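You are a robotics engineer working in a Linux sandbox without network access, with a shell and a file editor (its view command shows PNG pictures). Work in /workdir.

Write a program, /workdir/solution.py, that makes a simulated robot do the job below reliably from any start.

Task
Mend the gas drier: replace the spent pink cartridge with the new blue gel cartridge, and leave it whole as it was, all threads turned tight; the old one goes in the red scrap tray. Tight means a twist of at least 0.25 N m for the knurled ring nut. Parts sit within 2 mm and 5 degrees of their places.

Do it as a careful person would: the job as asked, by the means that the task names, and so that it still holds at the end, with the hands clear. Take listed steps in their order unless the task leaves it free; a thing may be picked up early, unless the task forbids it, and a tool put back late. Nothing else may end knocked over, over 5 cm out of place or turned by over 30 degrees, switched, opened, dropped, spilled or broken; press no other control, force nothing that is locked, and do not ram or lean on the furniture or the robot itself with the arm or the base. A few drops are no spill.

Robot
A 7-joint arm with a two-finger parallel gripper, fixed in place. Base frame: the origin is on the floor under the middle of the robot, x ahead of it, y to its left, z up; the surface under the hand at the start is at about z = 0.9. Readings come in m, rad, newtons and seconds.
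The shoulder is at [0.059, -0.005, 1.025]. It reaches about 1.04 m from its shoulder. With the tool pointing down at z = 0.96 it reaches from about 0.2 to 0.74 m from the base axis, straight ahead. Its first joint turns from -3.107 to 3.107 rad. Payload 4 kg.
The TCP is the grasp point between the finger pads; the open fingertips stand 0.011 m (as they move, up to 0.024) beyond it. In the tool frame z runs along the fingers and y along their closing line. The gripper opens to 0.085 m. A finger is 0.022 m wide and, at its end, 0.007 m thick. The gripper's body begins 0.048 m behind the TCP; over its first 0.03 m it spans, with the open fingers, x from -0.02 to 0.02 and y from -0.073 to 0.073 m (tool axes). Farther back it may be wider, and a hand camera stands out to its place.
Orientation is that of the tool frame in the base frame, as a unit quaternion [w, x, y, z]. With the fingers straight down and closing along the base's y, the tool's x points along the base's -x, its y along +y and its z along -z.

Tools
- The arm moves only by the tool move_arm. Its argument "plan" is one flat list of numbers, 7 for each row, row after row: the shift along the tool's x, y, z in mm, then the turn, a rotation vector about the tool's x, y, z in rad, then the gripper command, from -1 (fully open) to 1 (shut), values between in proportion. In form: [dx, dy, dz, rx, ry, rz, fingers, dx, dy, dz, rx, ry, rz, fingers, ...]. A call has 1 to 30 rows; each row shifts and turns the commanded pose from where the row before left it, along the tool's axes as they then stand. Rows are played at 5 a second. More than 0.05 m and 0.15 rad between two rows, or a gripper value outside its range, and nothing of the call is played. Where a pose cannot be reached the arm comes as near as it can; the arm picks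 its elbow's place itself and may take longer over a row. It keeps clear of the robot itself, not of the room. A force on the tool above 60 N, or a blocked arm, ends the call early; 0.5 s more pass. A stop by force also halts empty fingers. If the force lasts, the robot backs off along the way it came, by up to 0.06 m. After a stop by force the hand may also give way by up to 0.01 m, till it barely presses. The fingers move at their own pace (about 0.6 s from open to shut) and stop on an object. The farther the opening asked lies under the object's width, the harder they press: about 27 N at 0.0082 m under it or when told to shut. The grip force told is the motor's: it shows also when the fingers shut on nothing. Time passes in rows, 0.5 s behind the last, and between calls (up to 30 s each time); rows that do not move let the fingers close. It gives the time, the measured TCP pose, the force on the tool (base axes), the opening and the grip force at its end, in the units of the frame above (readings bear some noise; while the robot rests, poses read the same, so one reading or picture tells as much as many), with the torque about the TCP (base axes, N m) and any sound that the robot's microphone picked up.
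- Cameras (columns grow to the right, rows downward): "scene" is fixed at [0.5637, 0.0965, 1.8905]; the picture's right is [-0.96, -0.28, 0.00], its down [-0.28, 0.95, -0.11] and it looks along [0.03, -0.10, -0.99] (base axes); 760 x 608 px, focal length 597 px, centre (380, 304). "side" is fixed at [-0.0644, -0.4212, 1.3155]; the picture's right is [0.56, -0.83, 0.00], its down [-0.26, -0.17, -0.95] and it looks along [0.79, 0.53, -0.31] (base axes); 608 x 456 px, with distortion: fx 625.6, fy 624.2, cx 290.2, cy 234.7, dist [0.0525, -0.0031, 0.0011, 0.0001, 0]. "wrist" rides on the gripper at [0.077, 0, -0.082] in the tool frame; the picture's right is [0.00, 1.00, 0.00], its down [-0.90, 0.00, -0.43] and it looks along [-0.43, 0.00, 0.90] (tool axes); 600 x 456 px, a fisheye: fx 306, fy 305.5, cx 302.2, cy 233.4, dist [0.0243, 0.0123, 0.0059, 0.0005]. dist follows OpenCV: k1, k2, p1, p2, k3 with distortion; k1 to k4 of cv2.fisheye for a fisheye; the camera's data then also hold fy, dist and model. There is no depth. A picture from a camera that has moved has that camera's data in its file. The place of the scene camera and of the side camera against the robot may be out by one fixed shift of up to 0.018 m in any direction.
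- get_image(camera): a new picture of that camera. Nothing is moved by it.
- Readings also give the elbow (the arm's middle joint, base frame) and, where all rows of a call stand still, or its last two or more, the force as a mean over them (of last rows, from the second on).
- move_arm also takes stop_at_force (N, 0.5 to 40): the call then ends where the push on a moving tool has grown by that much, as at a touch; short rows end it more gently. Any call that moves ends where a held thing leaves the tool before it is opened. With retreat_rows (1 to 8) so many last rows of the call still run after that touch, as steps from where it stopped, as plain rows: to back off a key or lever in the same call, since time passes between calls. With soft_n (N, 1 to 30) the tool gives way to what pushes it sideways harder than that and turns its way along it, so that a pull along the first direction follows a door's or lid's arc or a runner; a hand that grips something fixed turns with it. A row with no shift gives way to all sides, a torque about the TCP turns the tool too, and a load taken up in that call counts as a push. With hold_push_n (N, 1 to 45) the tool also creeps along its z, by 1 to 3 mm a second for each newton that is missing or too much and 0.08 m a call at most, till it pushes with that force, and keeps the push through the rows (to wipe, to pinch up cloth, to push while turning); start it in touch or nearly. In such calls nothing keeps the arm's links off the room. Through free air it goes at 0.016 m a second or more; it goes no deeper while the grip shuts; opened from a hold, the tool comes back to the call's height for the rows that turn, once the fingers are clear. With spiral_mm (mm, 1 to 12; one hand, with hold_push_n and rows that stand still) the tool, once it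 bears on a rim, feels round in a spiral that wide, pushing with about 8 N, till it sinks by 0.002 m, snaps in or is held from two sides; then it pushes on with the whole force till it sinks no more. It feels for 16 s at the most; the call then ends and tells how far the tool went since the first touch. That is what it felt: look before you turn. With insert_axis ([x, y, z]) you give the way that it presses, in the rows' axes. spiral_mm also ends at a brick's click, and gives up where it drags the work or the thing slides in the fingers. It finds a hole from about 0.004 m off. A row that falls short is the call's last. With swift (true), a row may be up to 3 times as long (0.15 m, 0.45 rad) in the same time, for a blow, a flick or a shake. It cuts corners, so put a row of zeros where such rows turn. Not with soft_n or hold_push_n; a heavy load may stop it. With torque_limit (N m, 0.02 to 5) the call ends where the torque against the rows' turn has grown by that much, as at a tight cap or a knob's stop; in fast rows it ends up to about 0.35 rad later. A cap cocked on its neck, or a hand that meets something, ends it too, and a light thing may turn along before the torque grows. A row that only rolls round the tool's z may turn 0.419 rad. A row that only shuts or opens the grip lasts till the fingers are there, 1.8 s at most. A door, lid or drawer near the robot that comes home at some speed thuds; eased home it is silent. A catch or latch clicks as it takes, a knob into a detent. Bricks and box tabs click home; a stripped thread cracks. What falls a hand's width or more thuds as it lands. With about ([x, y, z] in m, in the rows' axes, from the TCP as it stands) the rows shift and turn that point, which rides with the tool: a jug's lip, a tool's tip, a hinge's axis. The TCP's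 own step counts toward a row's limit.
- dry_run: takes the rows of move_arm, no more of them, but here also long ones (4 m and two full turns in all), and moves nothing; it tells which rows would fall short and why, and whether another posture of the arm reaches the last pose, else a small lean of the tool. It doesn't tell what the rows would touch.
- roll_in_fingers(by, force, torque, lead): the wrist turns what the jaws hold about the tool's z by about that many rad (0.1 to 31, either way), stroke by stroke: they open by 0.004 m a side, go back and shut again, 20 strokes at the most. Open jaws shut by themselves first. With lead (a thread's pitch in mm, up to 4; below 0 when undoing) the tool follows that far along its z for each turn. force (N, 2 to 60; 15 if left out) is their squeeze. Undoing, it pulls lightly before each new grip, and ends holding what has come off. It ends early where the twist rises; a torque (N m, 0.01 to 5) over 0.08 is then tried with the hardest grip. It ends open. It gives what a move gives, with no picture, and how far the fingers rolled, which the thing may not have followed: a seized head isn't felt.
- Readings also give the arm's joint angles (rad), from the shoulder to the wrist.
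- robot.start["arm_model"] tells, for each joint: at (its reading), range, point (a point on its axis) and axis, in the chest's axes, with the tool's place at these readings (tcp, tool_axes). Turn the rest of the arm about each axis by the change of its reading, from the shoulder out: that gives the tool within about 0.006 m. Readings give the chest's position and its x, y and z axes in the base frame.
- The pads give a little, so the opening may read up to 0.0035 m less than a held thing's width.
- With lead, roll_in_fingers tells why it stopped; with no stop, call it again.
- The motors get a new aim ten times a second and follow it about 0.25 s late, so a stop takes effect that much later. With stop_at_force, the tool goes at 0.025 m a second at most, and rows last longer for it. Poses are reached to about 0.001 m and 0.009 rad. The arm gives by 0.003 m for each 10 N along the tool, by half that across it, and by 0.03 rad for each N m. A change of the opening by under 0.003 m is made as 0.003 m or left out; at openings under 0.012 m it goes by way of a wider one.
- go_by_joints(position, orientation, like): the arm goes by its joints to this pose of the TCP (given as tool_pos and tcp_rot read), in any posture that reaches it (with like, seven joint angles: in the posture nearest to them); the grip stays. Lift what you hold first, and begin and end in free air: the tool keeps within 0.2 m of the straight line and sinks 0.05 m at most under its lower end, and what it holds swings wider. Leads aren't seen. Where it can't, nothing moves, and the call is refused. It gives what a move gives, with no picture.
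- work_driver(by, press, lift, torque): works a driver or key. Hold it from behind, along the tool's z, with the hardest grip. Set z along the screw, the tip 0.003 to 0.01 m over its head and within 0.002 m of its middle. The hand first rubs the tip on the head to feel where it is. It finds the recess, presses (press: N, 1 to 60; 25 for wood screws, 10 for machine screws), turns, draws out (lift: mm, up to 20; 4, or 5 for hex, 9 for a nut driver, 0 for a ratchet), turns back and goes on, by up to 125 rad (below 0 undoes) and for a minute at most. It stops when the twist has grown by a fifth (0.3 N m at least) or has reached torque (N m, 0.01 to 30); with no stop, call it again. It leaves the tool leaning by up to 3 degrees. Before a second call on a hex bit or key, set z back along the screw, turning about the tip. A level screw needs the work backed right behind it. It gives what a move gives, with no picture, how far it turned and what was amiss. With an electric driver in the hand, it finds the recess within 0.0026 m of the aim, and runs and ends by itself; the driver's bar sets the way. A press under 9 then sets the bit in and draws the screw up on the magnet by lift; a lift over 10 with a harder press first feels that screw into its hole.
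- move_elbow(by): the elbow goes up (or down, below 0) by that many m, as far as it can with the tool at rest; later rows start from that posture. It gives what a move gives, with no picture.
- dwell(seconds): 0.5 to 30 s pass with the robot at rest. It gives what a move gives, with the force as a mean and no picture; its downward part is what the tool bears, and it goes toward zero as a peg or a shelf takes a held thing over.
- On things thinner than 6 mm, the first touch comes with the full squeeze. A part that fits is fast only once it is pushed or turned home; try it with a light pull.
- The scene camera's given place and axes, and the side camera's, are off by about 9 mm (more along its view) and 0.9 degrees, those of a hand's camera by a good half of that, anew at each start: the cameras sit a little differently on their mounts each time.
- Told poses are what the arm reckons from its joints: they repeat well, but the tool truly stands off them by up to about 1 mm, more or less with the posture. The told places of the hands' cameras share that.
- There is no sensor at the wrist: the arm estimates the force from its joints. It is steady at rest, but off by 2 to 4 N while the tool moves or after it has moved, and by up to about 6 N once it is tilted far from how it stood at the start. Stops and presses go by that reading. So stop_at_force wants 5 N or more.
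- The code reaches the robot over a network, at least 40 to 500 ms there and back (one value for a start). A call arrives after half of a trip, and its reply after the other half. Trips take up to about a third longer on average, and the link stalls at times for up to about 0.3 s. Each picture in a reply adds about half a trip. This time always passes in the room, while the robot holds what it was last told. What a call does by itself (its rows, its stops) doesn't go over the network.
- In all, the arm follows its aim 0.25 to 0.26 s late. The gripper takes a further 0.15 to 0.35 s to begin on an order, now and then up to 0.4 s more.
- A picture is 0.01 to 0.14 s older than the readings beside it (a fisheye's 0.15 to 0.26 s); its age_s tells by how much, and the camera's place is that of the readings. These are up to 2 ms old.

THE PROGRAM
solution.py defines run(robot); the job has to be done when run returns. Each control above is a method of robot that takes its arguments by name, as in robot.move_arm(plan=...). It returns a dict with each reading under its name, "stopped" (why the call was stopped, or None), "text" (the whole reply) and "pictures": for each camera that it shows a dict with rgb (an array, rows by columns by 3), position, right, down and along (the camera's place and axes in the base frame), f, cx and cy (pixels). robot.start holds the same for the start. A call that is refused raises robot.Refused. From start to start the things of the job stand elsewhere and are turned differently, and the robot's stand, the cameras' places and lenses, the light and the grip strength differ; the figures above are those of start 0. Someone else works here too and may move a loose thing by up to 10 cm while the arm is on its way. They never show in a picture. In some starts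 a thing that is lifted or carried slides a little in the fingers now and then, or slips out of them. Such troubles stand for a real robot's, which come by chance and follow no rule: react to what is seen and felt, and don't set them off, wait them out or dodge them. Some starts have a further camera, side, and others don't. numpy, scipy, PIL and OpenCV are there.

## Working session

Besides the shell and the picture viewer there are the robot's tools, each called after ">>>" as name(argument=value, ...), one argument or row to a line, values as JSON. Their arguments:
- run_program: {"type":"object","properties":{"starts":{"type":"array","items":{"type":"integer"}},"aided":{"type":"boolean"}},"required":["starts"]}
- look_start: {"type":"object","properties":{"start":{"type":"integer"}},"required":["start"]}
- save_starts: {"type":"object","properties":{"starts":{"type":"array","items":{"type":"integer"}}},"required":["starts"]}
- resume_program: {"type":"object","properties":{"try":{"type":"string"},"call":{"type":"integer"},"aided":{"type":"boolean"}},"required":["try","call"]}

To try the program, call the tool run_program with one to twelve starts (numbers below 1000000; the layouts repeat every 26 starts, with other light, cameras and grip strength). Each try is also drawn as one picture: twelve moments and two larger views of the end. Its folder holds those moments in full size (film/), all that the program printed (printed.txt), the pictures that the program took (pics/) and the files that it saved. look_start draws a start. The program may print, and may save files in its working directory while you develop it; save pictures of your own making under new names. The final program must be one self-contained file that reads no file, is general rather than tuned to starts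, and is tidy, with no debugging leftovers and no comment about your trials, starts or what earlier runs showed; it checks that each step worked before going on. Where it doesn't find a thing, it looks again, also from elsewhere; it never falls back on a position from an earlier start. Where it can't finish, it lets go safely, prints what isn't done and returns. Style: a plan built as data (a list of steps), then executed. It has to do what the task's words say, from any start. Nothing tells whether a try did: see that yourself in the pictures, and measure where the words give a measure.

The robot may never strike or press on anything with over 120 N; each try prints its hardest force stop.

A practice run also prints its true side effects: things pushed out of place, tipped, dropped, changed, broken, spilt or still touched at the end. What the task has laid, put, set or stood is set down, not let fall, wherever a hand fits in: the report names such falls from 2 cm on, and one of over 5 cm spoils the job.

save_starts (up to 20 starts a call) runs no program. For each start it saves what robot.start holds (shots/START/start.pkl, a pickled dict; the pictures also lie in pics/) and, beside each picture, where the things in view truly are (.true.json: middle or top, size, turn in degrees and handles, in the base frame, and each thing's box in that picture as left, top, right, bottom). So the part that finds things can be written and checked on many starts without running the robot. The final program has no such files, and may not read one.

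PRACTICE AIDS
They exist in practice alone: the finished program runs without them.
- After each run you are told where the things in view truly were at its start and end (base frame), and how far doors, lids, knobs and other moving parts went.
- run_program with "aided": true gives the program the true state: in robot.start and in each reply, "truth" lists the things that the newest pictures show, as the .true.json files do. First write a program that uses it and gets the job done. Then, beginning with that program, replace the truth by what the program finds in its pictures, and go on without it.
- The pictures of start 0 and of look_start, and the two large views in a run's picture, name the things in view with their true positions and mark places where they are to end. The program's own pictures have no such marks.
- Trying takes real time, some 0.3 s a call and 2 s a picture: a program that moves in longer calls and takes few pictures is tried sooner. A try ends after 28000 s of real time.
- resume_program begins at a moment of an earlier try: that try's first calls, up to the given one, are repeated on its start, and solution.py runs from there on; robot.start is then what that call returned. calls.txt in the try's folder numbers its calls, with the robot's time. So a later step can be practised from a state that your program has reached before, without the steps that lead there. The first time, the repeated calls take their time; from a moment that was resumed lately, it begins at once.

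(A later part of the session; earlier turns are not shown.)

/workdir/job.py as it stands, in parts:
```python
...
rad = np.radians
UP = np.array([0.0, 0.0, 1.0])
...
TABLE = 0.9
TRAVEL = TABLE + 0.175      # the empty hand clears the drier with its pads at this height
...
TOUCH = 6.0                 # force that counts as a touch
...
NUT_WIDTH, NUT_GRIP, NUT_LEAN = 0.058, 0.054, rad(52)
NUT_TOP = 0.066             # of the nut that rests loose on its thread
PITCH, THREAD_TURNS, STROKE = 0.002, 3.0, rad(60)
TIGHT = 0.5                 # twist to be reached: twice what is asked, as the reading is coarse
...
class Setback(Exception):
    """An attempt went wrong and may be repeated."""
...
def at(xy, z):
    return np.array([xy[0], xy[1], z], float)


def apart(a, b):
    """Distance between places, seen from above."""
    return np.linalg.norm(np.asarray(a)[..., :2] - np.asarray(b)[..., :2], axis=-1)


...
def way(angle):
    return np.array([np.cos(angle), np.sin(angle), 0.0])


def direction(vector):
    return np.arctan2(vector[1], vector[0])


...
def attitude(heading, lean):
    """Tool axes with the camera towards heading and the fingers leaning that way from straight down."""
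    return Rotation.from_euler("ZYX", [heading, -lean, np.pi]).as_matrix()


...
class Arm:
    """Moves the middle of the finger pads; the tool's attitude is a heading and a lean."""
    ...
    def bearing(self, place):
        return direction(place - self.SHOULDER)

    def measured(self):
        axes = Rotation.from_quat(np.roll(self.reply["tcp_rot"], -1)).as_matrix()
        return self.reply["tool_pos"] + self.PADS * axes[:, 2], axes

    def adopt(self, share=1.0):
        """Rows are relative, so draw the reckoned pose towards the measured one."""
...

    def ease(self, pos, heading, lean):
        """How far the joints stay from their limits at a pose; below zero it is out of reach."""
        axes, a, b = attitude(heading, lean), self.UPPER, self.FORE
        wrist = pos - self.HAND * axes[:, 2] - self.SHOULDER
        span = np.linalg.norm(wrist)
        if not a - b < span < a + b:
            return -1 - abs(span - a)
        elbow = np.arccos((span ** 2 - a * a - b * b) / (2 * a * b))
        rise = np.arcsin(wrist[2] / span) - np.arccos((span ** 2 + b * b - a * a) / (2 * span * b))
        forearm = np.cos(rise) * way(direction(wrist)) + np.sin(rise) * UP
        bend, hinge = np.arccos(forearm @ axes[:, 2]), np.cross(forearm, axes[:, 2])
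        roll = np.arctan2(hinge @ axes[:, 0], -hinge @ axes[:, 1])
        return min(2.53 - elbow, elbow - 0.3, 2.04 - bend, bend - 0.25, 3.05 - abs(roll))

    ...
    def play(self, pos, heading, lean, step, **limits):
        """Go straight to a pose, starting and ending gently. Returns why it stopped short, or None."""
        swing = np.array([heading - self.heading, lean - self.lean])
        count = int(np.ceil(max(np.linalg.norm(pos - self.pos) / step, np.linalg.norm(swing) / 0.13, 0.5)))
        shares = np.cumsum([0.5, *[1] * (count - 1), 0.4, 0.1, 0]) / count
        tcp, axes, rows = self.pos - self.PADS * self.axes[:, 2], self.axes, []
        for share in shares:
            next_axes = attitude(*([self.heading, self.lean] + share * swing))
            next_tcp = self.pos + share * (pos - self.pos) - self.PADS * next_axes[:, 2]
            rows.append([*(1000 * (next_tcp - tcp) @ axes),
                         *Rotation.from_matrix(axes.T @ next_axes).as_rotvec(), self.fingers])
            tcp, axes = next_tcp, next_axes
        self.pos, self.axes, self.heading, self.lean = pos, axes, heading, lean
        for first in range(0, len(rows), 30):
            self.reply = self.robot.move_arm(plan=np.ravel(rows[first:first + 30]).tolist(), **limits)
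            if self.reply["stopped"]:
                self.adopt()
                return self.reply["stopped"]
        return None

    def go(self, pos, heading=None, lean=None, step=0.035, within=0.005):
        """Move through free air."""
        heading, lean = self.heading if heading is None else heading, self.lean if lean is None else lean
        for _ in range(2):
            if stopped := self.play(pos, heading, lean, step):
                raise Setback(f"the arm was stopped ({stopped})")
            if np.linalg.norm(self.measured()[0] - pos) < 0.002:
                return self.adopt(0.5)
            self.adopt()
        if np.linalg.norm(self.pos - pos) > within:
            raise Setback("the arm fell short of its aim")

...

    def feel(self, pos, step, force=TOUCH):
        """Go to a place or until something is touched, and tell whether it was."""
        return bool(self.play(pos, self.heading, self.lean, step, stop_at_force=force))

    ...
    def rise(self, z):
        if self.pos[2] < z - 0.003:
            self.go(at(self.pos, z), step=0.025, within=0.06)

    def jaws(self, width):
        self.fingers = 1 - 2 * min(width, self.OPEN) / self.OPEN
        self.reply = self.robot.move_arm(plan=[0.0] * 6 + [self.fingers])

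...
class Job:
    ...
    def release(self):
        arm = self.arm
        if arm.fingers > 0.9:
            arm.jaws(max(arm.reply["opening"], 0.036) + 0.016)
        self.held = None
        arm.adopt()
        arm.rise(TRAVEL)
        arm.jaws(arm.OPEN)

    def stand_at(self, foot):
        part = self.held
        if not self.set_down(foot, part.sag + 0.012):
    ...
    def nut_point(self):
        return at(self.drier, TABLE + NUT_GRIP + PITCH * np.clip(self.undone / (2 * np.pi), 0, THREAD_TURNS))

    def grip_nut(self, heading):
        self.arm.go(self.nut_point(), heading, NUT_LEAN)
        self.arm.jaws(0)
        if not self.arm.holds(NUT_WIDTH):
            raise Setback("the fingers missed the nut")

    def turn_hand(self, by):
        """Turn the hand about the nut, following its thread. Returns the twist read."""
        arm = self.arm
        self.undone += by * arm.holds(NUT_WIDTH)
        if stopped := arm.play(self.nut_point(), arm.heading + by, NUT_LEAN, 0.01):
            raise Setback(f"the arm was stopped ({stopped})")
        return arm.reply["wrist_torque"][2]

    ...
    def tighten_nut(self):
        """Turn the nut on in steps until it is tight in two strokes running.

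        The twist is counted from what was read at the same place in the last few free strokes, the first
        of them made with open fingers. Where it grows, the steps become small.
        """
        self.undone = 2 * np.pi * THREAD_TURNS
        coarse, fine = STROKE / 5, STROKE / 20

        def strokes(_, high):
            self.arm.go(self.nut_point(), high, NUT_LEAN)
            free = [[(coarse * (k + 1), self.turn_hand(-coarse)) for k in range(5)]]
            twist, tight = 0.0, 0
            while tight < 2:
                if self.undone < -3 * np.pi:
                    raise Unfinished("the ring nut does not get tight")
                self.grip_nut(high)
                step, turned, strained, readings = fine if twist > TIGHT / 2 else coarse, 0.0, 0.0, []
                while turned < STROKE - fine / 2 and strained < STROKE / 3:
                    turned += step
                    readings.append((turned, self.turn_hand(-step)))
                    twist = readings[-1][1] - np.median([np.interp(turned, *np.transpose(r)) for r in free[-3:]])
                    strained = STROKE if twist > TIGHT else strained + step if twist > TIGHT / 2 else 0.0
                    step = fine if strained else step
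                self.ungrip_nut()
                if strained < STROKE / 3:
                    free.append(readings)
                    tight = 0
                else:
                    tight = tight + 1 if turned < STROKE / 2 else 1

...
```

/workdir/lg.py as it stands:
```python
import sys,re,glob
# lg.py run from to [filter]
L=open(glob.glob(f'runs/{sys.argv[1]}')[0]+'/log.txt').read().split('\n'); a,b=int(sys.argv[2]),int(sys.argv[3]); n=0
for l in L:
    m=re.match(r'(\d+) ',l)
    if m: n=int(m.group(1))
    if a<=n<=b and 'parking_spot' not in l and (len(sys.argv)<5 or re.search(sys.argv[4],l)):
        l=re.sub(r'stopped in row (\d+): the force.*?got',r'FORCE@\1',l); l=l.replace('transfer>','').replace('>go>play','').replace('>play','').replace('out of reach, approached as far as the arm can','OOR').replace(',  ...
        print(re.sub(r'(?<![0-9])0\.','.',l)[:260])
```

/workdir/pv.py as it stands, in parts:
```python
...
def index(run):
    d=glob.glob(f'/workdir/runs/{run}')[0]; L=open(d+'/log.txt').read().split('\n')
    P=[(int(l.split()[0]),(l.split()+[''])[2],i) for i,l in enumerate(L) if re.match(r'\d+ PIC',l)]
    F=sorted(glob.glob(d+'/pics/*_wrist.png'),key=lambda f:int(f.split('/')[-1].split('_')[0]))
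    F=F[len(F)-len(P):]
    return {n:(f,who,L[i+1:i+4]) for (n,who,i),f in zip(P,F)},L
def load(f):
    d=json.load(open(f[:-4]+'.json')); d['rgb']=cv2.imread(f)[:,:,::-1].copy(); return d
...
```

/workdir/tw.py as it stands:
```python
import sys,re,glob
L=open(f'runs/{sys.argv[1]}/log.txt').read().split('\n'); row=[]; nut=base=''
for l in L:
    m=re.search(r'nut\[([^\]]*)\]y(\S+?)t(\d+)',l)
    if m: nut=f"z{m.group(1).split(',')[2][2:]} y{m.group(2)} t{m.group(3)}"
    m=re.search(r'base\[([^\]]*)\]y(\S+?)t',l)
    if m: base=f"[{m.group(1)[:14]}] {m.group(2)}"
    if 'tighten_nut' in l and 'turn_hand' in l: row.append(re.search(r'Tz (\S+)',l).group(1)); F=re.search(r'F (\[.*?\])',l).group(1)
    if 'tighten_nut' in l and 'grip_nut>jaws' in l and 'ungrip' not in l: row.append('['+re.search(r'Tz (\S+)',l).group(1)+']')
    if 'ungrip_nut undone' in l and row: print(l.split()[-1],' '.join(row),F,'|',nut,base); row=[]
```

```bash
cd /workdir && python3 lg.py 019_start105 248 420 | grep -v "^    " | awk 'NR<16 || (NR>84 && NR<135)' | cut -c1-250 | sed 's/tighten_nut>work_nut>strokes>//'; sed -n 700,737p job_v2.py
```

```text
248 t=497.1 find 4 [.464 -.4303 1.0794] F [.0 -.7 .3] Tz -.14 o .085 .1  J [-.9 .4 -.2 1.4 .1 1.0 -.1] | 
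249 PIC find>see>look 
PRINT Done: put the bell and the nut back
250 t=500.3 tighten_nut>work_nut>reach_nut 12 [.4663 -.4285 1.0785] F [-.4 -2.3 1.5] Tz .14 o .085 .1  J  | 
251 PIC tighten_nut>work_nut>reach_nut>look 
252 t=501.7 tighten_nut>work_nut>reach_nut 4 [.4654 -.4285 1.0784] F [.5 -2.0 2.4] Tz .01 o .085 .1  J  | 
253 t=507.7 tighten_nut>work_nut>reach_nut>lower>feel 27 [.4651 -.429 .962] F [.9 -1.3 1.3] Tz .07 o .085 .2  J  | 
254 t=509.9 tighten_nut>work_nut>strokes 8 [.4635 -.4288 .9623] F [.4 -1.3 .9] Tz .03 o .085 .1  J  | 
255 t=511.4 turn_hand 5 [.4641 -.4284 .9626] F [-1.6 -1.4 .0] Tz .16 o .085 .1  J  | 
256 t=513.0 turn_hand 5 [.4647 -.4283 .9623] F [-1.8 -2.4 .0] Tz .23 o .085 .0  J [.1 .7 .8 1.8 .7 .6 -1.8] | 
257 t=514.6 turn_hand 5 [.4656 -.4288 .9624] F [-.1 -2.1 .9] Tz .08 o .085 .0  J  | 
258 t=516.1 turn_hand 5 [.4663 -.4289 .9621] F [-1.0 -2.3 .7] Tz .21 o .085 .2  J  | 
259 t=517.7 turn_hand 5 [.4674 -.4291 .9619] F [.8 .3 1.0] Tz .16 o .085 .0  J  | 
260 t=520.9 grip_nut 12 [.4632 -.4284 .9628] F [.6 -1.4 .0] Tz -.01 o .085 .1  J  | 
261 t=522.7 grip_nut>jaws 1 [.4628 -.4284 .9628] F [.4 -1.3 -1.1] Tz -.04 o .0577 41.5  J  | 
331 t=639.7 turn_hand 5 [.467 -.4294 .9607] F [-1.7 -2.7 2.8] Tz -.24 o .0577 41.7  J  | nut[.464 -.433 .951]y-169.0t0
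332 t=640.9 ungrip_nut>jaws 1 [.4677 -.4285 .9608] F [.9 .1 2.2] Tz .02 o .0749 .1  J  | 
333 t=644.0 grip_nut 12 [.4636 -.4284 .9608] F [.4 -1.7 .0] Tz .18 o .0749 .0  J  | 
334 t=645.9 grip_nut>jaws 1 [.4631 -.4286 .961] F [-1.5 -2.3 .2] Tz .08 o .0581 41.4  J  | bell[.464 -.432 .993]y-167.0t0
335 t=647.6 turn_hand 5 [.4638 -.4284 .9609] F [-1.3 -2.1 3.6] Tz .23 o .0581 41.3  J  | bell[.465 -.432 .993]y-167.0t0 nut[.464 -.433 .951]y180.0t0
336 t=649.2 turn_hand 5 [.4646 -.4285 .961] F [-1.0 -3.5 3.7] Tz .2 o .0581 41.6  J [-.0 .7 .6 1.7 .8 .6 -1.9] | nut[.464 -.433 .951]y168.0t0
337 t=650.8 turn_hand 5 [.4654 -.4289 .9606] F [-2.9 -2.4 3.9] Tz .18 o .0581 41.4  J  | nut[.464 -.433 .951]y155.0t0
338 t=652.3 turn_hand 5 [.4665 -.4291 .9605] F [-3.0 -1.6 3.6] Tz .09 o .0581 41.7  J  | bell[.464 -.432 .993]y-167.0t0 nut[.464 -.433 .951]y143.0t0
339 t=653.9 turn_hand 5 [.4668 -.4296 .9605] F [-3.5 -3.1 .6] Tz -.11 o .0581 41.8  J  | nut[.464 -.433 .951]y131.0t0
340 t=654.8 ungrip_nut>jaws 1 [.4673 -.4294 .9601] F [.5 -1.3 2.1] Tz .02 o .0741 .1  J  | 
341 t=658.1 grip_nut 12 [.4645 -.4289 .9611] F [1.1 -1.5 -.2] Tz -.07 o .0741 .1  J  | 
342 t=659.8 grip_nut>jaws 1 [.463 -.4291 .9612] F [-3.8 -1.6 -.4] Tz .15 o .0581 41.1  J  | nut[.464 -.433 .951]y133.0t0
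343 t=661.9 turn_hand 5 [.4636 -.429 .9613] F [-2.6 -4.7 5.1] Tz .14 o .0581 41.4  J  | nut[.464 -.433 .951]y121.0t0
344 t=663.3 turn_hand 5 [.4639 -.4287 .9613] F [-2.4 -3.1 3.9] Tz -.02 o .0581 41.7  OOR: row 2 (row 2: joint 7 at its end (1 is at the shoulder); short by .0 m and .087 rad) J [.3 1.5 2.0 1.9 1.7 -1.1 -3.1] | nut[.464 -.
345 t=664.1 turn_hand 5 [.4639 -.4287 .9613] F [-2.4 -3.1 4.0] Tz -.01 o .0581 41.5  OOR: row 1 (row 1: joint 7 at its end (1 is at the shoulder); short by .0 m and .052 rad) J [.3 1.5 2.0 1.9 1.7 -1.1 -3.1] | 
346 t=664.9 turn_hand 5 [.4639 -.4287 .9613] F [-2.5 -3.1 3.9] Tz -.01 o .0581 41.4  OOR: row 1 (row 1: joint 7 at its end (1 is at the shoulder); short by .0 m and .052 rad) J [.3 1.5 2.0 1.9 1.7 -1.1 -3.1] | 
347 t=665.6 turn_hand 5 [.4639 -.4287 .9613] F [-2.4 -3.1 3.9] Tz -.01 o .0581 41.2  OOR: row 1 (row 1: joint 7 at its end (1 is at the shoulder); short by .0 m and .052 rad) J [.3 1.5 2.0 1.9 1.7 -1.1 -3.1] | 
348 t=667.2 ungrip_nut>jaws 1 [.4639 -.4287 .9613] F [-.2 -2.9 -.6] Tz .04 o .0741 .0  J  | 
349 t=668.9 grip_nut 6 [.465 -.4278 .9584] F [.3 -1.1 .4] Tz .09 o .0741 .0  J  | 
350 t=670.6 grip_nut>jaws 1 [.4631 -.4287 .9591] F [-1.5 -.2 1.6] Tz -.07 o .0573 41.6  J  | nut[.464 -.432 .951]y119.0t0
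351 t=672.1 turn_hand 5 [.4636 -.4286 .9591] F [-3.3 -2.0 .6] Tz .08 o .0573 41.5  J  | nut[.464 -.432 .951]y107.0t0
352 t=673.1 turn_hand 5 [.4639 -.4286 .959] F [-2.5 -2.5 .2] Tz .01 o .0573 41.4  OOR: row 2 (row 2: joint 7 at its end (1 is at the shoulder); short by .0 m and .087 rad) J [.3 1.6 2.0 1.9 1.7 -1.1 -3.1] | nut[.464 -.432
353 t=673.9 turn_hand 5 [.4639 -.4286 .959] F [-2.6 -2.3 .5] Tz .0 o .0573 41.5  OOR: row 1 (row 1: joint 7 at its end (1 is at the shoulder); short by .0 m and .052 rad) J [.3 1.6 2.0 1.9 1.7 -1.1 -3.1] | 
354 t=674.6 turn_hand 5 [.4639 -.4286 .959] F [-2.5 -2.4 .4] Tz .0 o .0573 41.3  OOR: row 1 (row 1: joint 7 at its end (1 is at the shoulder); short by .0 m and .052 rad) J [.3 1.6 2.0 1.9 1.7 -1.1 -3.1] | 
355 t=675.4 turn_hand 5 [.4639 -.4286 .959] F [-2.6 -2.3 .4] Tz .0 o .0573 41.9  OOR: row 1 (row 1: joint 7 at its end (1 is at the shoulder); short by .0 m and .052 rad) J [.3 1.6 2.0 1.9 1.7 -1.1 -3.1] | 
356 t=676.5 ungrip_nut>jaws 1 [.4651 -.4279 .959] F [-.7 .0 1.2] Tz .12 o .0745 .0  J  | nut[.464 -.432 .951]y104.0t0
357 t=678.3 grip_nut 6 [.4636 -.4286 .9596] F [-1.0 -1.0 -.7] Tz .24 o .0745 .0  J  | 
358 t=680.0 grip_nut>jaws 1 [.4628 -.4287 .9602] F [-1.8 -3.1 4.1] Tz .12 o .0581 41.6  J  | 
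359 t=681.5 turn_hand 5 [.4638 -.4285 .96] F [-2.4 -1.6 3.8] Tz .24 o .0581 41.2  J  | nut[.464 -.432 .951]y93.0t0
360 t=682.5 turn_hand 5 [.464 -.4285 .96] F [-3.0 -2.1 3.7] Tz .23 o .0581 41.5  OOR: row 2 (row 2: joint 7 at its end (1 is at the shoulder); short by .0 m and .087 rad) J [.3 1.5 2.0 1.9 1.7 -1.1 -3.1] | nut[.464 -.432 
361 t=683.2 turn_hand 5 [.464 -.4285 .96] F [-3.2 -2.1 3.9] Tz .25 o .0581 41.3  OOR: row 1 (row 1: joint 7 at its end (1 is at the shoulder); short by .0 m and .052 rad) J [.3 1.5 2.0 1.9 1.7 -1.1 -3.1] | 
362 t=684.0 turn_hand 5 [.464 -.4285 .96] F [-3.1 -2.1 3.9] Tz .24 o .0581 41.3  OOR: row 1 (row 1: joint 7 at its end (1 is at the shoulder); short by .0 m and .052 rad) J [.3 1.5 2.0 1.9 1.7 -1.1 -3.1] | 
363 t=684.8 turn_hand 5 [.464 -.4285 .96] F [-3.1 -2.1 3.8] Tz .25 o .0581 41.6  OOR: row 1 (row 1: joint 7 at its end (1 is at the shoulder); short by .0 m and .052 rad) J [.3 1.5 2.0 1.9 1.7 -1.1 -3.1] | 
364 t=685.7 ungrip_nut>jaws 1 [.4649 -.4283 .959] F [-.5 -1.1 .5] Tz .25 o .0741 .0  J  | 
365 t=687.5 grip_nut 6 [.4636 -.4286 .9592] F [-1.6 -1.5 .0] Tz .36 o .0741 .0  J  | 
366 t=689.1 grip_nut>jaws 1 [.4631 -.4287 .9596] F [-3.5 -1.7 2.9] Tz .3 o .0581 42.0  J  | 
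367 t=690.5 turn_hand 4 [.4633 -.4287 .9596] F [-4.1 -2.4 .3] Tz .21 o .0581 41.5  J  | nut[.464 -.432 .951]y86.0t0
368 t=691.8 turn_hand 4 [.4635 -.4286 .9596] F [-3.4 -3.2 2.5] Tz .1 o .0581 41.1  J [.3 1.5 2.0 2.0 1.5 -1.1 -2.7] | nut[.464 -.432 .951]y83.0t0
369 t=693.1 turn_hand 4 [.4635 -.4287 .9598] F [-4.0 -2.9 1.6] Tz .22 o .0581 41.2  J  | nut[.464 -.432 .951]y80.0t0
370 t=694.5 turn_hand 4 [.4637 -.4287 .9598] F [-1.7 -1.9 1.2] Tz -.12 o .0581 41.0  J  | nut[.464 -.432 .951]y77.0t0
371 t=695.9 turn_hand 4 [.4638 -.4286 .9598] F [-3.0 -1.5 .9] Tz -.06 o .0581 41.4  J  | nut[.464 -.432 .951]y75.0t0
372 t=697.3 turn_hand 4 [.4639 -.4286 .9598] F [-1.5 -2.8 3.3] Tz -.16 o .0581 41.8  J  | nut[.464 -.432 .951]y73.0t0
373 t=698.6 turn_hand 4 [.4639 -.4286 .9598] F [-1.9 -5.3 5.4] Tz -.13 o .0581 41.4  J  | 
374 t=700.0 turn_hand 4 [.4639 -.4286 .9598] F [-1.2 -7.9 7.1] Tz -.13 o .0581 41.2  J  | 
375 t=701.4 turn_hand 4 [.4639 -.4286 .9598] F [-2.2 -9.7 6.9] Tz -.07 o .0581 42.0  J  | 
376 t=702.8 turn_hand 4 [.4639 -.4286 .9598] F [-.7 -11.4 9.1] Tz -.16 o .0581 41.6  J [.3 1.6 2.1 1.9 1.6 -1.2 -3.1] | nut[.464 -.432 .951]y74.0t0
377 t=704.1 turn_hand 4 [.4639 -.4286 .9598] F [-2.2 -11.7 8.8] Tz -.15 o .0581 41.7  J  | nut[.464 -.432 .951]y73.0t0
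378 t=705.5 turn_hand 4 [.464 -.4285 .9598] F [-1.3 -14.5 10.7] Tz -.11 o .0581 40.8  J  | 
379 t=706.9 turn_hand 4 [.4639 -.4285 .9597] F [-2.3 -16.3 12.4] Tz .0 o .0581 41.4  J  | 
380 t=708.2 turn_hand 4 [.464 -.4284 .9597] F [-.4 -17.2 14.2] Tz -.24 o .0581 41.8  J  | 
    # The ring nut

    def reach_nut(self, turning):
        """Bring the open fingers down round the nut. Returns the headings that a stroke runs between."""
        arm = self.arm
        for attempt in range(TRIES):
            def ease(heading):
                return min(0.3, *(arm.ease(at(self.drier, z), heading - turn, NUT_LEAN)
                                  for z in (TABLE + NUT_GRIP, TRAVEL) for turn in (0, STROKE)))
            high = max(arm.bearing(self.drier) - rad(np.arange(20, 45, 5)), key=ease)
            arm.go(at(self.drier, TRAVEL + 0.005 * attempt), high - STROKE / 2, NUT_LEAN)
            if self.see_drier(self.look()):
                break
            self.seek_drier()
        else:
            raise Unfinished("the drier was not seen from close by")
        arm.go(at(self.drier, TRAVEL), step=0.01)
        if arm.lower(self.nut_point()[2], step=0.005):
            raise Setback("the hand met something on the way to the nut")
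        return (high - STROKE, high)[::turning]

    def nut_point(self):
        return at(self.drier, TABLE + NUT_GRIP + PITCH * np.clip(self.undone / (2 * np.pi), 0, THREAD_TURNS))

    def stroke(self, start, end, turn=0.13, **limits):
        """Grip the nut, turn it along its thread and let go. Returns why the turn stopped short, or None."""
        arm = self.arm
        arm.go(self.nut_point(), start, NUT_LEAN)
        arm.jaws(0)
        if not arm.holds(NUT_WIDTH):
            raise Setback("the fingers missed the nut")
        self.undone += end - start
        stopped = arm.play(self.nut_point(), end, NUT_LEAN, 0.01, turn, **limits)
        self.undone += arm.heading - end
        arm.jaws(NUT_WIDTH + 0.016)
        arm.adopt()
        return stopped
```

```bash
cd /workdir && for r in 013_start101 019_start101 013_start105 019_start105; do echo $r; grep -E "undo_nut|tighten_nut" runs/$r/log.txt | grep -o -E "^[0-9]+ t=[0-9.]+ [a-z_]+|J \[[^]]*\]" | paste -s | sed 's/\t/ /g' | grep -o -E "[0-9]+ t=[0-9.]+ [a-z_]+ J \[[^]]*\]" | awk '{$2="";$3="";$4="";print}' | tr -d ',' | sed 's/0\././g' | head -34 | paste -s -d' '; done; grep -c OOR runs/013_*/log.txt; grep -c "out of reach" runs/013_*/log.txt
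```

```text
013_start101
16    [.5 .5 .3 1.6 .9 1.1 -1.8] 24    [.5 .9 .3 1.2 .6 1.4 -2.0] 32    [.6 .5 .5 2.1 1.8 .4 -2.5] 40    [.6 .5 .5 2.1 1.8 .4 -2.5] 48    [.7 .5 .6 2.1 1.8 .3 -2.5] 56    [.6 .9 .4 1.2 .5 1.4 -2.0] 64    [.6 .9 .4 1.2 .5 1.4 -2.0] 72    [.6 .9 .5 1.2 .5 1.4 -2.0] 80    [.7 .5 .7 2.1 1.8 .3 -2.5] 88    [.8 .5 .7 2.1 1.8 .3 -2.5] 96    [.6 .9 .5 1.2 .5 1.4 -1.9] 104    [.6 .9 .6 1.2 .4 1.3 -1.9] 304    [.7 .5 .6 2.1 1.9 .3 -2.5] 312    [1.1 .8 1.4 2.1 1.3 -.3 -2.1] 320    [1.1 .8 1.3 2.1 1.2 -.2 -2.0] 328    [1.1 .8 1.4 2.1 1.3 -.3 -2.1] 336    [1.1 .8 1.4 2.1 1.3 -.3 -2.1] 344    [1.1 .8 1.4 2.1 1.3 -.3 -2.1] 352    [1.1 .9 1.4 2.1 1.3 -.3 -2.1] 360    [1.1 .8 1.3 2.1 1.2 -.2 -2.0] 368    [1.1 .8 1.4 2.1 1.2 -.3 -2.1] 376    [.9 .6 .9 2.1 1.3 .2 -2.1]
019_start101
16    [.6 .5 .4 1.6 .9 1.1 -1.8] 24    [.5 .9 .4 1.2 .6 1.4 -2.0] 32    [.7 .5 .6 2.1 1.9 .3 -2.5] 40    [.7 .5 .7 2.1 1.9 .3 -2.6] 48    [1.1 .8 1.4 2.1 1.3 -.3 -2.1] 56    [1.1 .8 1.4 2.1 1.3 -.3 -2.1] 64    [1.1 .8 1.4 2.1 1.3 -.3 -2.1] 72    [1.1 .8 1.4 2.1 1.3 -.3 -2.1] 80    [1.1 .8 1.4 2.1 1.3 -.3 -2.1] 88    [.6 .9 .6 1.2 .4 1.3 -1.9] 96    [.6 .9 .5 1.2 .5 1.3 -1.9] 104    [1.1 .8 1.4 2.1 1.3 -.3 -2.1]
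013_start105
16    [-.1 .5 .4 1.5 .8 1.0 -1.7] 24    [-.2 1.0 .6 1.1 .4 1.4 -1.9] 32    [.2 .8 1.2 2.0 1.3 -.2 -2.1] 40    [.2 .8 1.2 2.1 1.2 -.2 -2.0] 48    [-.2 1.0 .6 1.1 .4 1.4 -1.9] 56    [-.2 1.0 .6 1.1 .4 1.4 -1.9] 64    [-.2 .9 .5 1.1 .5 1.4 -1.9] 72    [.2 .8 1.2 2.0 1.3 -.2 -2.1] 80    [.3 .8 1.3 2.0 1.3 -.2 -2.1] 88    [.2 .8 1.2 2.0 1.3 -.2 -2.1] 96    [-.2 .9 .6 1.1 .5 1.4 -1.9] 104    [-.1 1.0 .6 1.1 .4 1.4 -1.8] 256    [.2 .7 1.2 2.0 1.3 -.1 -2.1] 264    [.2 .7 1.2 2.0 1.2 -.1 -2.0] 272    [.3 .8 1.3 2.0 1.3 -.2 -2.1] 280    [.2 .7 1.2 2.0 1.3 -.1 -2.1] 288    [.2 .8 1.2 2.0 1.2 -.2 -2.0] 296    [.2 .8 1.2 2.0 1.3 -.2 -2.1] 304    [.2 .8 1.2 2.0 1.2 -.2 -2.0] 312    [-.2 1.0 .5 1.1 .5 1.4 -1.9] 320    [.2 .8 1.2 2.0 1.2 -.2 -2.0] 328    [.2 .8 1.2 2.0 1.2 -.2 -2.0] 336    [.2 .7 1.2 2.0 1.2 -.2 -2.0] 344    [.3 .8 1.2 2.0 1.3 -.2 -2.1]
019_start105
24    [.2 .8 1.2 2.0 1.2 -.2 -2.0] 32    [.3 .8 1.2 2.0 1.3 -.2 -2.1] 40    [.2 .8 1.2 2.0 1.3 -.2 -2.1] 48    [.2 .8 1.2 2.0 1.3 -.2 -2.0] 56    [.2 .7 1.2 2.0 1.3 -.1 -2.0] 64    [.2 .7 1.2 2.0 1.2 -.1 -2.0] 72    [.2 .8 1.2 2.0 1.3 -.2 -2.1] 80    [.2 .8 1.2 2.0 1.3 -.2 -2.1] 88    [.2 .7 1.2 2.0 1.2 -.1 -2.0] 96    [.2 .7 1.2 2.0 1.3 -.1 -2.0] 256    [.1 .7 .8 1.8 .7 .6 -1.8] 264    [-.0 .8 .6 1.6 .6 .9 -1.8] 272    [-.1 .7 .5 1.5 .7 .9 -1.9] 280    [-.1 .7 .5 1.5 .7 .9 -1.9] 288    [-.0 .8 .6 1.6 .6 .9 -1.8] 296    [-.1 .7 .6 1.6 .7 .9 -1.8] 304    [-.0 .7 .6 1.7 .8 .7 -1.9] 312    [-.1 .9 .6 1.3 .5 1.2 -1.9] 320    [-.0 .7 .6 1.7 .9 .7 -1.9] 328    [.0 .7 .7 1.7 .8 .6 -1.8] 336    [-.0 .7 .6 1.7 .8 .6 -1.9] 344    [.3 1.5 2.0 1.9 1.7 -1.1 -3.1] 345    [.3 1.5 2.0 1.9 1.7 -1.1 -3.1] 346    [.3 1.5 2.0 1.9 1.7 -1.1 -3.1] 347    [.3 1.5 2.0 1.9 1.7 -1.1 -3.1] 352    [.3 1.6 2.0 1.9 1.7 -1.1 -3.1] 353    [.3 1.6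 2.0 1.9 1.7 -1.1 -3.1] 354    [.3 1.6 2.0 1.9 1.7 -1.1 -3.1] 355    [.3 1.6 2.0 1.9 1.7 -1.1 -3.1] 360    [.3 1.5 2.0 1.9 1.7 -1.1 -3.1] 361    [.3 1.5 2.0 1.9 1.7 -1.1 -3.1] 362    [.3 1.5 2.0 1.9 1.7 -1.1 -3.1] 363    [.3 1.5 2.0 1.9 1.7 -1.1 -3.1] 368    [.3 1.5 2.0 2.0 1.5 -1.1 -2.7]
runs/013_start100/log.txt:0
runs/013_start101/log.txt:0
runs/013_start102/log.txt:0
runs/013_start103/log.txt:0
runs/013_start104/log.txt:0
runs/013_start105/log.txt:0
runs/013_start106/log.txt:0
runs/013_start5/log.txt:0
runs/013_start100/log.txt:0
runs/013_start101/log.txt:0
runs/013_start102/log.txt:0
runs/013_start103/log.txt:0
runs/013_start104/log.txt:0
runs/013_start105/log.txt:0
runs/013_start106/log.txt:0
runs/013_start5/log.txt:0
```

```bash
cd /workdir && python3 - <<'E'
import job,numpy as np,glob,json
from job import *
D=[]
for f in sorted(glob.glob('shots/*/pics/*scene*.true.json')):
    T=json.load(open(f)); T=T if isinstance(T,list) else T.get('things',T)
    for t in T:
        if t['name']=='guard bell': D.append(apart(t['centre'],Arm.SHOULDER))
print(np.unique(np.round(D,3)))
def parts(pos,heading,lean):
    axes,a,b=attitude(heading,lean),Arm.UPPER,Arm.FORE
    wrist=pos-Arm.HAND*axes[:,2]-Arm.SHOULDER; span=np.linalg.norm(wrist)
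    if not a-b<span<a+b: return 'x'
    elbow=np.arccos((span**2-a*a-b*b)/(2*a*b)); rise=np.arcsin(wrist[2]/span)-np.arccos((span**2+b*b-a*a)/(2*span*b))
    fo=np.cos(rise)*way(direction(wrist))+np.sin(rise)*UP
    bend,h=np.arccos(fo@axes[:,2]),np.cross(fo,axes[:,2]); return f"{elbow:.1f}/{bend:.2f}/{np.arctan2(h@axes[:,0],-h@axes[:,1]):.1f}"
for z in (0.954,1.075):
  for d in (0.38,0.42,0.5,0.56,0.6,0.64):
    print(z,d,*[f"{h}:{parts(np.array([0.06+d,0,z]),rad(-h),rad(52))}" for h in (20,30,40,50,60,90,100,110,120)])
E
cat > solution.py <<'E'
import numpy as np
def run(robot):
    r=robot.start; print(r['t'],r['tool_pos'],r['tcp_rot'],np.round(r['joint angles'],2),r['elbow'])
    for by in (0.1,0.1,0.01):
        r=robot.move_elbow(by=by); print(r['t'],r['tool_pos'],r['tcp_rot'],np.round(r['joint angles'],2),r['elbow'],r['wrist_torque'],r['text'][:200])
E
```

```text
[0.414 0.44  0.472 0.475 0.492 0.502 0.521 0.527 0.528 0.529 0.532 0.547
 0.552 0.559 0.563 0.57  0.572 0.585 0.592 0.595 0.611 0.622 0.636 0.64 ]
0.954 0.38 20:2.6/0.72/-2.7 30:2.5/0.81/-2.6 40:2.4/0.91/-2.6 50:2.3/1.01/-2.5 60:2.2/1.11/-2.5 90:1.8/1.43/-2.5 100:1.7/1.53/-2.5 110:1.5/1.63/-2.6 120:1.4/1.73/-2.6
0.954 0.42 20:2.5/0.67/-2.7 30:2.4/0.77/-2.6 40:2.3/0.88/-2.5 50:2.2/0.99/-2.5 60:2.1/1.10/-2.4 90:1.7/1.45/-2.4 100:1.5/1.57/-2.5 110:1.4/1.69/-2.5 120:1.3/1.80/-2.6
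0.954 0.5 20:2.3/0.58/-2.6 30:2.2/0.69/-2.4 40:2.1/0.82/-2.4 50:2.0/0.95/-2.3 60:1.9/1.09/-2.3 90:1.4/1.52/-2.3 100:1.2/1.66/-2.3 110:1.0/1.81/-2.4 120:0.8/1.96/-2.4
0.954 0.56 20:2.2/0.52/-2.5 30:2.1/0.65/-2.3 40:2.0/0.79/-2.2 50:1.8/0.94/-2.2 60:1.7/1.10/-2.2 90:1.1/1.59/-2.2 100:0.9/1.76/-2.2 110:0.7/1.95/-2.2 120:0.3/2.19/-2.2
0.954 0.6 20:2.0/0.48/-2.4 30:1.9/0.62/-2.2 40:1.8/0.78/-2.1 50:1.7/0.94/-2.1 60:1.5/1.11/-2.1 90:0.9/1.65/-2.1 100:0.6/1.86/-2.1 110:0.1/2.16/-1.9 120:x
0.954 0.64 20:1.9/0.45/-2.2 30:1.8/0.61/-2.1 40:1.7/0.78/-2.0 50:1.5/0.95/-2.0 60:1.4/1.13/-2.0 90:0.6/1.73/-2.0 100:x 110:x 120:x
1.075 0.38 20:2.4/0.72/-1.7 30:2.3/0.93/-1.9 40:2.2/1.09/-2.0 50:2.1/1.23/-2.1 60:2.0/1.35/-2.1 90:1.6/1.68/-2.3 100:1.5/1.79/-2.3 110:1.4/1.89/-2.4 120:1.2/2.00/-2.5
1.075 0.42 20:2.3/0.63/-1.7 30:2.2/0.85/-1.8 40:2.1/1.03/-1.9 50:2.0/1.18/-2.0 60:1.9/1.31/-2.1 90:1.5/1.69/-2.2 100:1.4/1.81/-2.3 110:1.2/1.93/-2.3 120:1.1/2.05/-2.4
1.075 0.5 20:2.1/0.53/-1.6 30:2.0/0.75/-1.8 40:1.9/0.94/-1.8 50:1.8/1.11/-1.9 60:1.7/1.27/-2.0 90:1.2/1.73/-2.1 100:1.0/1.89/-2.1 110:0.8/2.05/-2.2 120:0.6/2.22/-2.2
1.075 0.56 20:2.0/0.50/-1.6 30:1.9/0.71/-1.7 40:1.8/0.91/-1.8 50:1.6/1.09/-1.8 60:1.5/1.27/-1.9 90:0.9/1.79/-2.0 100:0.7/1.98/-2.0 110:0.3/2.22/-1.9 120:x
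1.075 0.6 20:1.9/0.49/-1.5 30:1.8/0.70/-1.6 40:1.7/0.90/-1.7 50:1.5/1.09/-1.8 60:1.4/1.28/-1.8 90:0.7/1.86/-1.8 100:0.2/2.12/-1.7 110:x 120:x
1.075 0.64 20:1.7/0.49/-1.4 30:1.6/0.70/-1.5 40:1.5/0.90/-1.6 50:1.4/1.10/-1.7 60:1.2/1.30/-1.7 90:0.3/1.98/-1.6 100:x 110:x 120:x
```

>>> resume_program(
  try="019_start101",
  call=24,
)

```text
start 101: the program ran to its end; ended at 61 s after 3 calls; force stops 0; side effects: none; picture: runs/020_start101/film.png
truly, at the start (base frame, m): gas drier base middle [0.63, -0.024, 0.926], turned -119.0 degrees; blue gel cartridge middle [0.585, -0.194, 0.942], turned -82.0 degrees; dust cap middle [0.621, -0.042, 1.02], turned -119.0 degrees; guard bell middle [0.621, -0.042, 0.993], turned -119.0 degrees; knurled ring nut middle [0.621, -0.042, 0.948], turned -119.0 degrees; spent pink cartridge middle [0.621, -0.042, 0.978], turned -119.0 degrees; scrap top [0.693, 0.22, 0.904], turned -108.0 degrees
truly, at the end (base frame, m): gas drier base middle [0.63, -0.024, 0.926], turned -119.0 degrees; blue gel cartridge middle [0.585, -0.194, 0.942], turned -82.0 degrees; dust cap middle [0.621, -0.042, 1.02], turned -119.0 degrees; guard bell middle [0.621, -0.042, 0.993], turned -119.0 degrees; knurled ring nut middle [0.621, -0.042, 0.948], turned -59.0 degrees; spent pink cartridge middle [0.621, -0.042, 0.978], turned -119.0 degrees; scrap top [0.693, 0.22, 0.904], turned -108.0 degrees; red scrap tray middle [0.693, 0.22, 0.917], turned -108.0 degrees; leaflet middle [0.989, 0.002, 1.033], turned -72.0 degrees
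57.3 [0.6192, -0.0402, 0.9573] [0.309, 0.638, -0.634, 0.309] [ 0.55  0.88  0.41  1.22  0.57  1.37 -2.  ] [0.3408, 0.1647, 1.291]
58.6 [0.6192, -0.0402, 0.9577] [0.309, 0.638, -0.634, 0.31] [ 0.45  0.86  0.21  1.22  0.7   1.43 -2.09] [0.3502, 0.135, 1.2979] [0.4, 0.28, -0.16] t: 58.6
tool_pos: [0.6192, -0.0402, 0.9577]
tcp_rot: [0.309, 0.638, -0.634, 0.31]
wrist_force: [1.0, 0.4, 2.9]
wrist_torque: [0.4, 0.28, -0.16]
opening: 0.0748
grip_force: 0.0
joint angles: [0.452, 0.
59.5 [0.6191, -0.0401, 0.9575] [0.309, 0.638, -0.633, 0.31] [ 0.45  0.86  0.21  1.22  0.7   1.43 -2.09] [0.3502, 0.135, 1.2979] [0.41, 0.28, -0.16] t: 59.5
tool_pos: [0.6191, -0.0401, 0.9575]
tcp_rot: [0.309, 0.638, -0.633, 0.31]
wrist_force: [1.0, 0.5, 2.9]
wrist_torque: [0.41, 0.28, -0.16]
opening: 0.0748
grip_force: 0.0
joint angles: [0.454, 0
60.5 [0.6191, -0.0401, 0.9575] [0.309, 0.638, -0.633, 0.31] [ 0.45  0.86  0.21  1.22  0.7   1.43 -2.09] [0.3502, 0.135, 1.2979] [0.4, 0.29, -0.17] t: 60.5
tool_pos: [0.6191, -0.0401, 0.9575]
tcp_rot: [0.309, 0.638, -0.633, 0.31]
wrist_force: [1.0, 0.5, 2.9]
wrist_torque: [0.4, 0.29, -0.17]
opening: 0.0748
grip_force: 0.0
joint angles: [0.454, 0.
```

```bash
cd /workdir && python3 - <<'E'
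s=open('job.py').read()
def rep(a,b,n=1):
    global s
    assert s.count(a)==n,(a,s.count(a)); s=s.replace(a,b)
rep('''        count = int(np.ceil(max(np.linalg.norm(pos - self.pos) / step, np.linalg.norm(swing) / 0.13, 0.5)))
''','''        skew = Rotation.from_matrix(attitude(self.heading, self.lean).T @ self.axes)
        turn = np.linalg.norm(swing) + skew.magnitude()
        count = int(np.ceil(max(np.linalg.norm(pos - self.pos) / step, turn / 0.13, 0.5)))
''')
rep('''            next_axes = attitude(*([self.heading, self.lean] + share * swing))
''','''            next_axes = (attitude(*([self.heading, self.lean] + share * swing))
                         @ Rotation.from_rotvec((1 - share) * skew.as_rotvec()).as_matrix())
''')
rep('''            if np.linalg.norm(self.measured()[0] - pos) < 0.002:
                return self.adopt(0.5)
            self.adopt()
        if np.linalg.norm(self.pos - pos) > within:
''','''            if (miss := self.miss()) < 0.002:
                return self.adopt(0.5)
            self.adopt()
        if miss > within:
''')
rep('''    def ease(self, pos, heading, lean):
''','''    def miss(self):
        """How far the pads, or a point 5 cm from them, are from where they were sent."""
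        pos, axes = self.measured()
        return max(np.linalg.norm(pos - self.pos), 0.05 * Rotation.from_matrix(axes @ self.axes.T).magnitude())

    def ease(self, pos, heading, lean):
''')
rep('''    def feel(self, pos, step, force=TOUCH):
''','''    def raise_elbow(self):
        """Undo the elbow's sideways drift, which would bring the wrist into line with the forearm."""
        self.reply = self.robot.move_elbow(by=0.15)

    def feel(self, pos, step, force=TOUCH):
''')
rep('''        arm.rise(TRAVEL)
        arm.jaws(arm.OPEN)

    def stand_at''','''        arm.rise(TRAVEL)
        arm.jaws(arm.OPEN)
        arm.raise_elbow()

    def stand_at''')
rep("3.0, rad(60)","3.0, rad(48)")
rep('''                return min(0.3, *(arm.ease(at(self.drier, z), heading - turn, NUT_LEAN)
                                  for z in (TABLE + NUT_GRIP, TRAVEL) for turn in (0, STROKE)))
            high = max(arm.bearing(self.drier) - rad(np.arange(20, 45, 5)), key=ease)
''','''                return min(arm.ease(at(self.drier, z), heading - turn, NUT_LEAN)
                           for z in (TABLE + NUT_GRIP, TRAVEL) for turn in (0, STROKE))
            high = max(arm.bearing(self.drier) - rad(np.arange(15, 50, 5)), key=ease)
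''')
rep('''        self.arm.go(self.nut_point(), heading, NUT_LEAN)
        self.arm.jaws(0)
''','''        self.arm.go(self.nut_point(), heading, NUT_LEAN)
        self.arm.raise_elbow()
        self.arm.jaws(0)
''')
rep('''        if stopped := arm.play(self.nut_point(), arm.heading + by, NUT_LEAN, 0.01):
            raise Setback(f"the arm was stopped ({stopped})")
''','''        if arm.play(self.nut_point(), arm.heading + by, NUT_LEAN, 0.01) or arm.miss() > 0.005:
            raise Setback("the hand could not follow the nut")
''')
rep("coarse, fine = STROKE / 5, STROKE / 20","coarse, fine, longest = STROKE / 4, STROKE / 16, rad(20)")
rep("for k in range(5)]]","for k in range(4)]]")
rep("strained < STROKE / 3","strained < longest",2)
rep("strained = STROKE if twist","strained = longest if twist")
open('job.py','w').write(s)
E
echo "import sys; sys.path.insert(0,'/workdir'); from harness import run" > solution.py
```

```text
(no output)
```

>>> run_program(
  starts=[105,101],
  aided=true,
)

```text
start 105: the program ran to its end; ended at 926 s after 542 calls; force stops 0; side effects: none; picture: runs/021_start105/film.png
truly, at the start (base frame, m): gas drier base middle [0.483, -0.426, 0.926], turned -162.0 degrees; blue gel cartridge middle [0.318, -0.636, 0.942], turned 105.0 degrees; dust cap middle [0.464, -0.433, 1.02], turned -162.0 degrees; guard bell middle [0.464, -0.433, 0.993], turned -162.0 degrees; knurled ring nut middle [0.464, -0.433, 0.948], turned -162.0 degrees; spent pink cartridge middle [0.464, -0.433, 0.978], turned -162.0 degrees; scrap top [0.703, -0.196, 0.904], turned -132.0 degrees
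truly, at the end (base frame, m): gas drier base middle [0.483, -0.426, 0.926], turned -162.0 degrees; blue gel cartridge middle [0.464, -0.433, 0.978], turned 126.0 degrees; dust cap middle [0.464, -0.433, 1.02], turned -161.0 degrees; guard bell middle [0.465, -0.433, 0.993], turned -133.0 degrees; knurled ring nut middle [0.464, -0.433, 0.948], turned -36.0 degrees; spent pink cartridge middle [0.704, -0.196, 0.946], turned -131.0 degrees; scrap top [0.703, -0.196, 0.904], turned -132.0 degrees; leaflet middle [0.685, -0.593, 1.033], turned -136.0 degrees; red scrap tray middle [0.703, -0.196, 0.917], turned -132.0 degrees
Done: take the hand away

start 101: the program ran to its end; ended at 945 s after 517 calls; force stops 0; side effects: none; picture: runs/021_start101/film.png
truly, at the start (base frame, m): gas drier base middle [0.63, -0.024, 0.926], turned -119.0 degrees; blue gel cartridge middle [0.585, -0.194, 0.942], turned -82.0 degrees; dust cap middle [0.621, -0.042, 1.02], turned -119.0 degrees; guard bell middle [0.621, -0.042, 0.993], turned -119.0 degrees; knurled ring nut middle [0.621, -0.042, 0.948], turned -119.0 degrees; spent pink cartridge middle [0.621, -0.042, 0.978], turned -119.0 degrees; scrap top [0.693, 0.22, 0.904], turned -108.0 degrees
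truly, at the end (base frame, m): gas drier base middle [0.63, -0.022, 0.926], turned -119.0 degrees; blue gel cartridge middle [0.621, -0.039, 0.978], turned -58.0 degrees; dust cap middle [0.621, -0.039, 1.02], turned -120.0 degrees; guard bell middle [0.621, -0.039, 0.993], turned -100.0 degrees; knurled ring nut middle [0.621, -0.039, 0.948], turned -9.0 degrees; spent pink cartridge middle [0.693, 0.22, 0.946], turned -100.0 degrees; scrap top [0.693, 0.22, 0.904], turned -108.0 degrees; red scrap tray middle [0.693, 0.22, 0.917], turned -108.0 degrees; leaflet middle [0.989, 0.002, 1.033], turned -72.0 degrees
Done: take the hand away
```

```bash
cd /workdir && python3 tw.py 021_start105 | tail -9; python3 tw.py 021_start101 | tail -9; for r in 021_start101 021_start105; do grep -E "undo_nut|tighten_nut" runs/$r/log.txt | grep -o -E "J \[[^]]*\]" | tr -d ',[]' | awk '{if(NR==1||$4>m)m=$4; if(NR==1||$7<b)b=$7} END{print "maxJ3",m,"minJ6",b}'; grep PRINT runs/$r/log.txt | grep -v Done; done
```

```text
264 [0.25] -0.11 0.25 0.24 -0.03 -0.08 0.12 0.23 0.07 0.12 0.0 [-1.6, -2.2, 3.1] | z.95 y-103.0 t0 [0.483, -0.427,] -161.0
216 [-0.05] -0.04 0.09 0.06 0.03 [-1.8, -3.0, 1.3] | z.949 y-150.0 t0 [0.483, -0.427,] -161.0
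168 [0.03] -0.03 -0.07 -0.15 -0.17 [-2.3, -2.7, 1.7] | z.949 y162.0 t0 [0.483, -0.427,] -161.0
120 [-0.03] -0.04 0.11 -0.1 -0.01 [-2.8, 1.9, 0.2] | z.949 y114.0 t0 [0.483, -0.427,] -161.0
72 [0.27] 0.06 -0.1 -0.1 -0.18 [-4.6, 0.7, 4.4] | z.948 y66.0 t0 [0.483, -0.427,] -161.0
24 [0.22] -0.12 -0.1 -0.12 -0.01 [-5.4, -1.3, 2.3] | z.948 y22.0 t0 [0.483, -0.427,] -161.0
-24 [0.08] -0.21 0.05 0.03 0.01 [-4.4, -1.9, 3.6] | z.948 y-24.0 t0 [0.483, -0.427,] -161.0
-36 [-0.07] 0.85 [-1.8, -2.7, -1.0] | z.948 y-34.0 t0 [0.483, -0.427,] -161.0
-39 [-0.48] 0.96 [-2.8, -0.6, 1.0] | z.948 y-36.0 t0 [0.483, -0.426,] -162.0
312 [0.14] 0.11 0.29 -0.01 0.22 [0.8, 3.3, 1.3] | z.95 y-52.0 t0 [0.63, -0.022, ] -119.0
264 [0.26] 0.22 0.41 0.06 0.15 [-0.6, 3.4, 3.7] | z.949 y-101.0 t0 [0.63, -0.022, ] -119.0
216 [0.29] 0.24 0.27 0.06 0.12 [-0.5, 3.0, 3.0] | z.949 y-149.0 t0 [0.63, -0.022, ] -119.0
168 [0.07] 0.15 0.08 0.34 0.07 -0.02 0.23 0.16 [0.6, 2.3, 3.0] | z.949 y162.0 t0 [0.63, -0.022, ] -119.0
120 [0.27] 0.25 0.06 0.22 0.04 [0.6, 3.4, 3.4] | z.949 y113.0 t0 [0.63, -0.022, ] -119.0
72 [0.27] 0.31 0.31 0.33 0.12 [-0.1, 3.6, 3.0] | z.948 y64.0 t0 [0.63, -0.022, ] -119.0
24 [-0.03] 0.09 0.29 0.27 0.07 [1.4, 1.2, 2.2] | z.948 y16.0 t0 [0.63, -0.022, ] -119.0
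0 [0.11] 0.07 0.82 [3.0, 0.6, 4.7] | z.948 y-8.0 t0 [0.63, -0.022, ] -119.0
-3 [0.83] 0.88 [2.6, 1.6, 3.1] | z.948 y-9.0 t0 [0.63, -0.022, ] -119.0
maxJ3 0.9 minJ6 0.4
maxJ3 0.6 minJ6 0.4
```

```bash
cd /workdir && cat > fin.py <<'E'
import sys,re,glob
for f in sorted(glob.glob(f'runs/{sys.argv[1]}/log.txt')):
    L=open(f).read().split('\n'); nut=None; base=None; y0=None; b0=None; tz=[]
    for l in L:
        m=re.search(r'nut\[([^\]]*)\]y(\S+?)t(\d+)',l)
        if m: nut=float(m.group(2))
        if 'Done: put the bell' in l: y0=nut
        if 'tighten_nut' in l and ('turn_hand' in l or 'stroke>play' in l): tz.append(float(re.search(r'Tz (\S+)',l).group(1)))
    try: E=eval(L[-2][L[-2].index('{'):])
    except Exception: print(f,'?'); continue
    if y0 is None: print(f,'no bell'); continue
    print(f[5:-8],'engage rel',(y0-E['base'][1])%360,'final rel',(E['nut'][1]-E['base'][1])%360,'past engage',(y0-E['nut'][1]+180)%360-180,'z',E['nut'][0][2],'Tz',tz[-3:])
E
python3 fin.py '01[23]_*'; python3 fin.py '021_*'
```

```text
012_start1 engage rel 104.0 final rel 86.0 past engage 18.0 z 0.948 Tz [-0.16, 0.19, -0.83]
runs/012_start21/log.txt no bell
runs/012_start5/log.txt no bell
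013_start100 engage rel 107.0 final rel 88.0 past engage 19.0 z 0.948 Tz [-0.04, -0.28, -0.67]
013_start101 engage rel 103.0 final rel 89.0 past engage 14.0 z 0.948 Tz [0.24, -0.08, -0.35]
013_start102 engage rel 109.0 final rel 93.0 past engage 16.0 z 0.948 Tz [-0.3, -0.63, -0.46]
013_start103 engage rel 105.0 final rel 90.0 past engage 15.0 z 0.948 Tz [0.01, -0.26, -0.85]
013_start104 engage rel 93.0 final rel 79.0 past engage 14.0 z 0.948 Tz [0.19, -0.06, -0.77]
013_start105 engage rel 130.0 final rel 84.0 past engage 46.0 z 0.948 Tz [0.62, -0.65, 0.03]
013_start106 engage rel 102.0 final rel 81.0 past engage 21.0 z 0.948 Tz [-0.04, 0.1, 0.32]
013_start5 engage rel 110.0 final rel 93.0 past engage 17.0 z 0.948 Tz [0.0, -0.21, -0.64]
021_start101 engage rel 122.0 final rel 110.0 past engage 12.0 z 0.948 Tz [0.07, 0.82, 0.88]
021_start105 engage rel 143.0 final rel 126.0 past engage 17.0 z 0.948 Tz [0.01, 0.85, 0.96]
```

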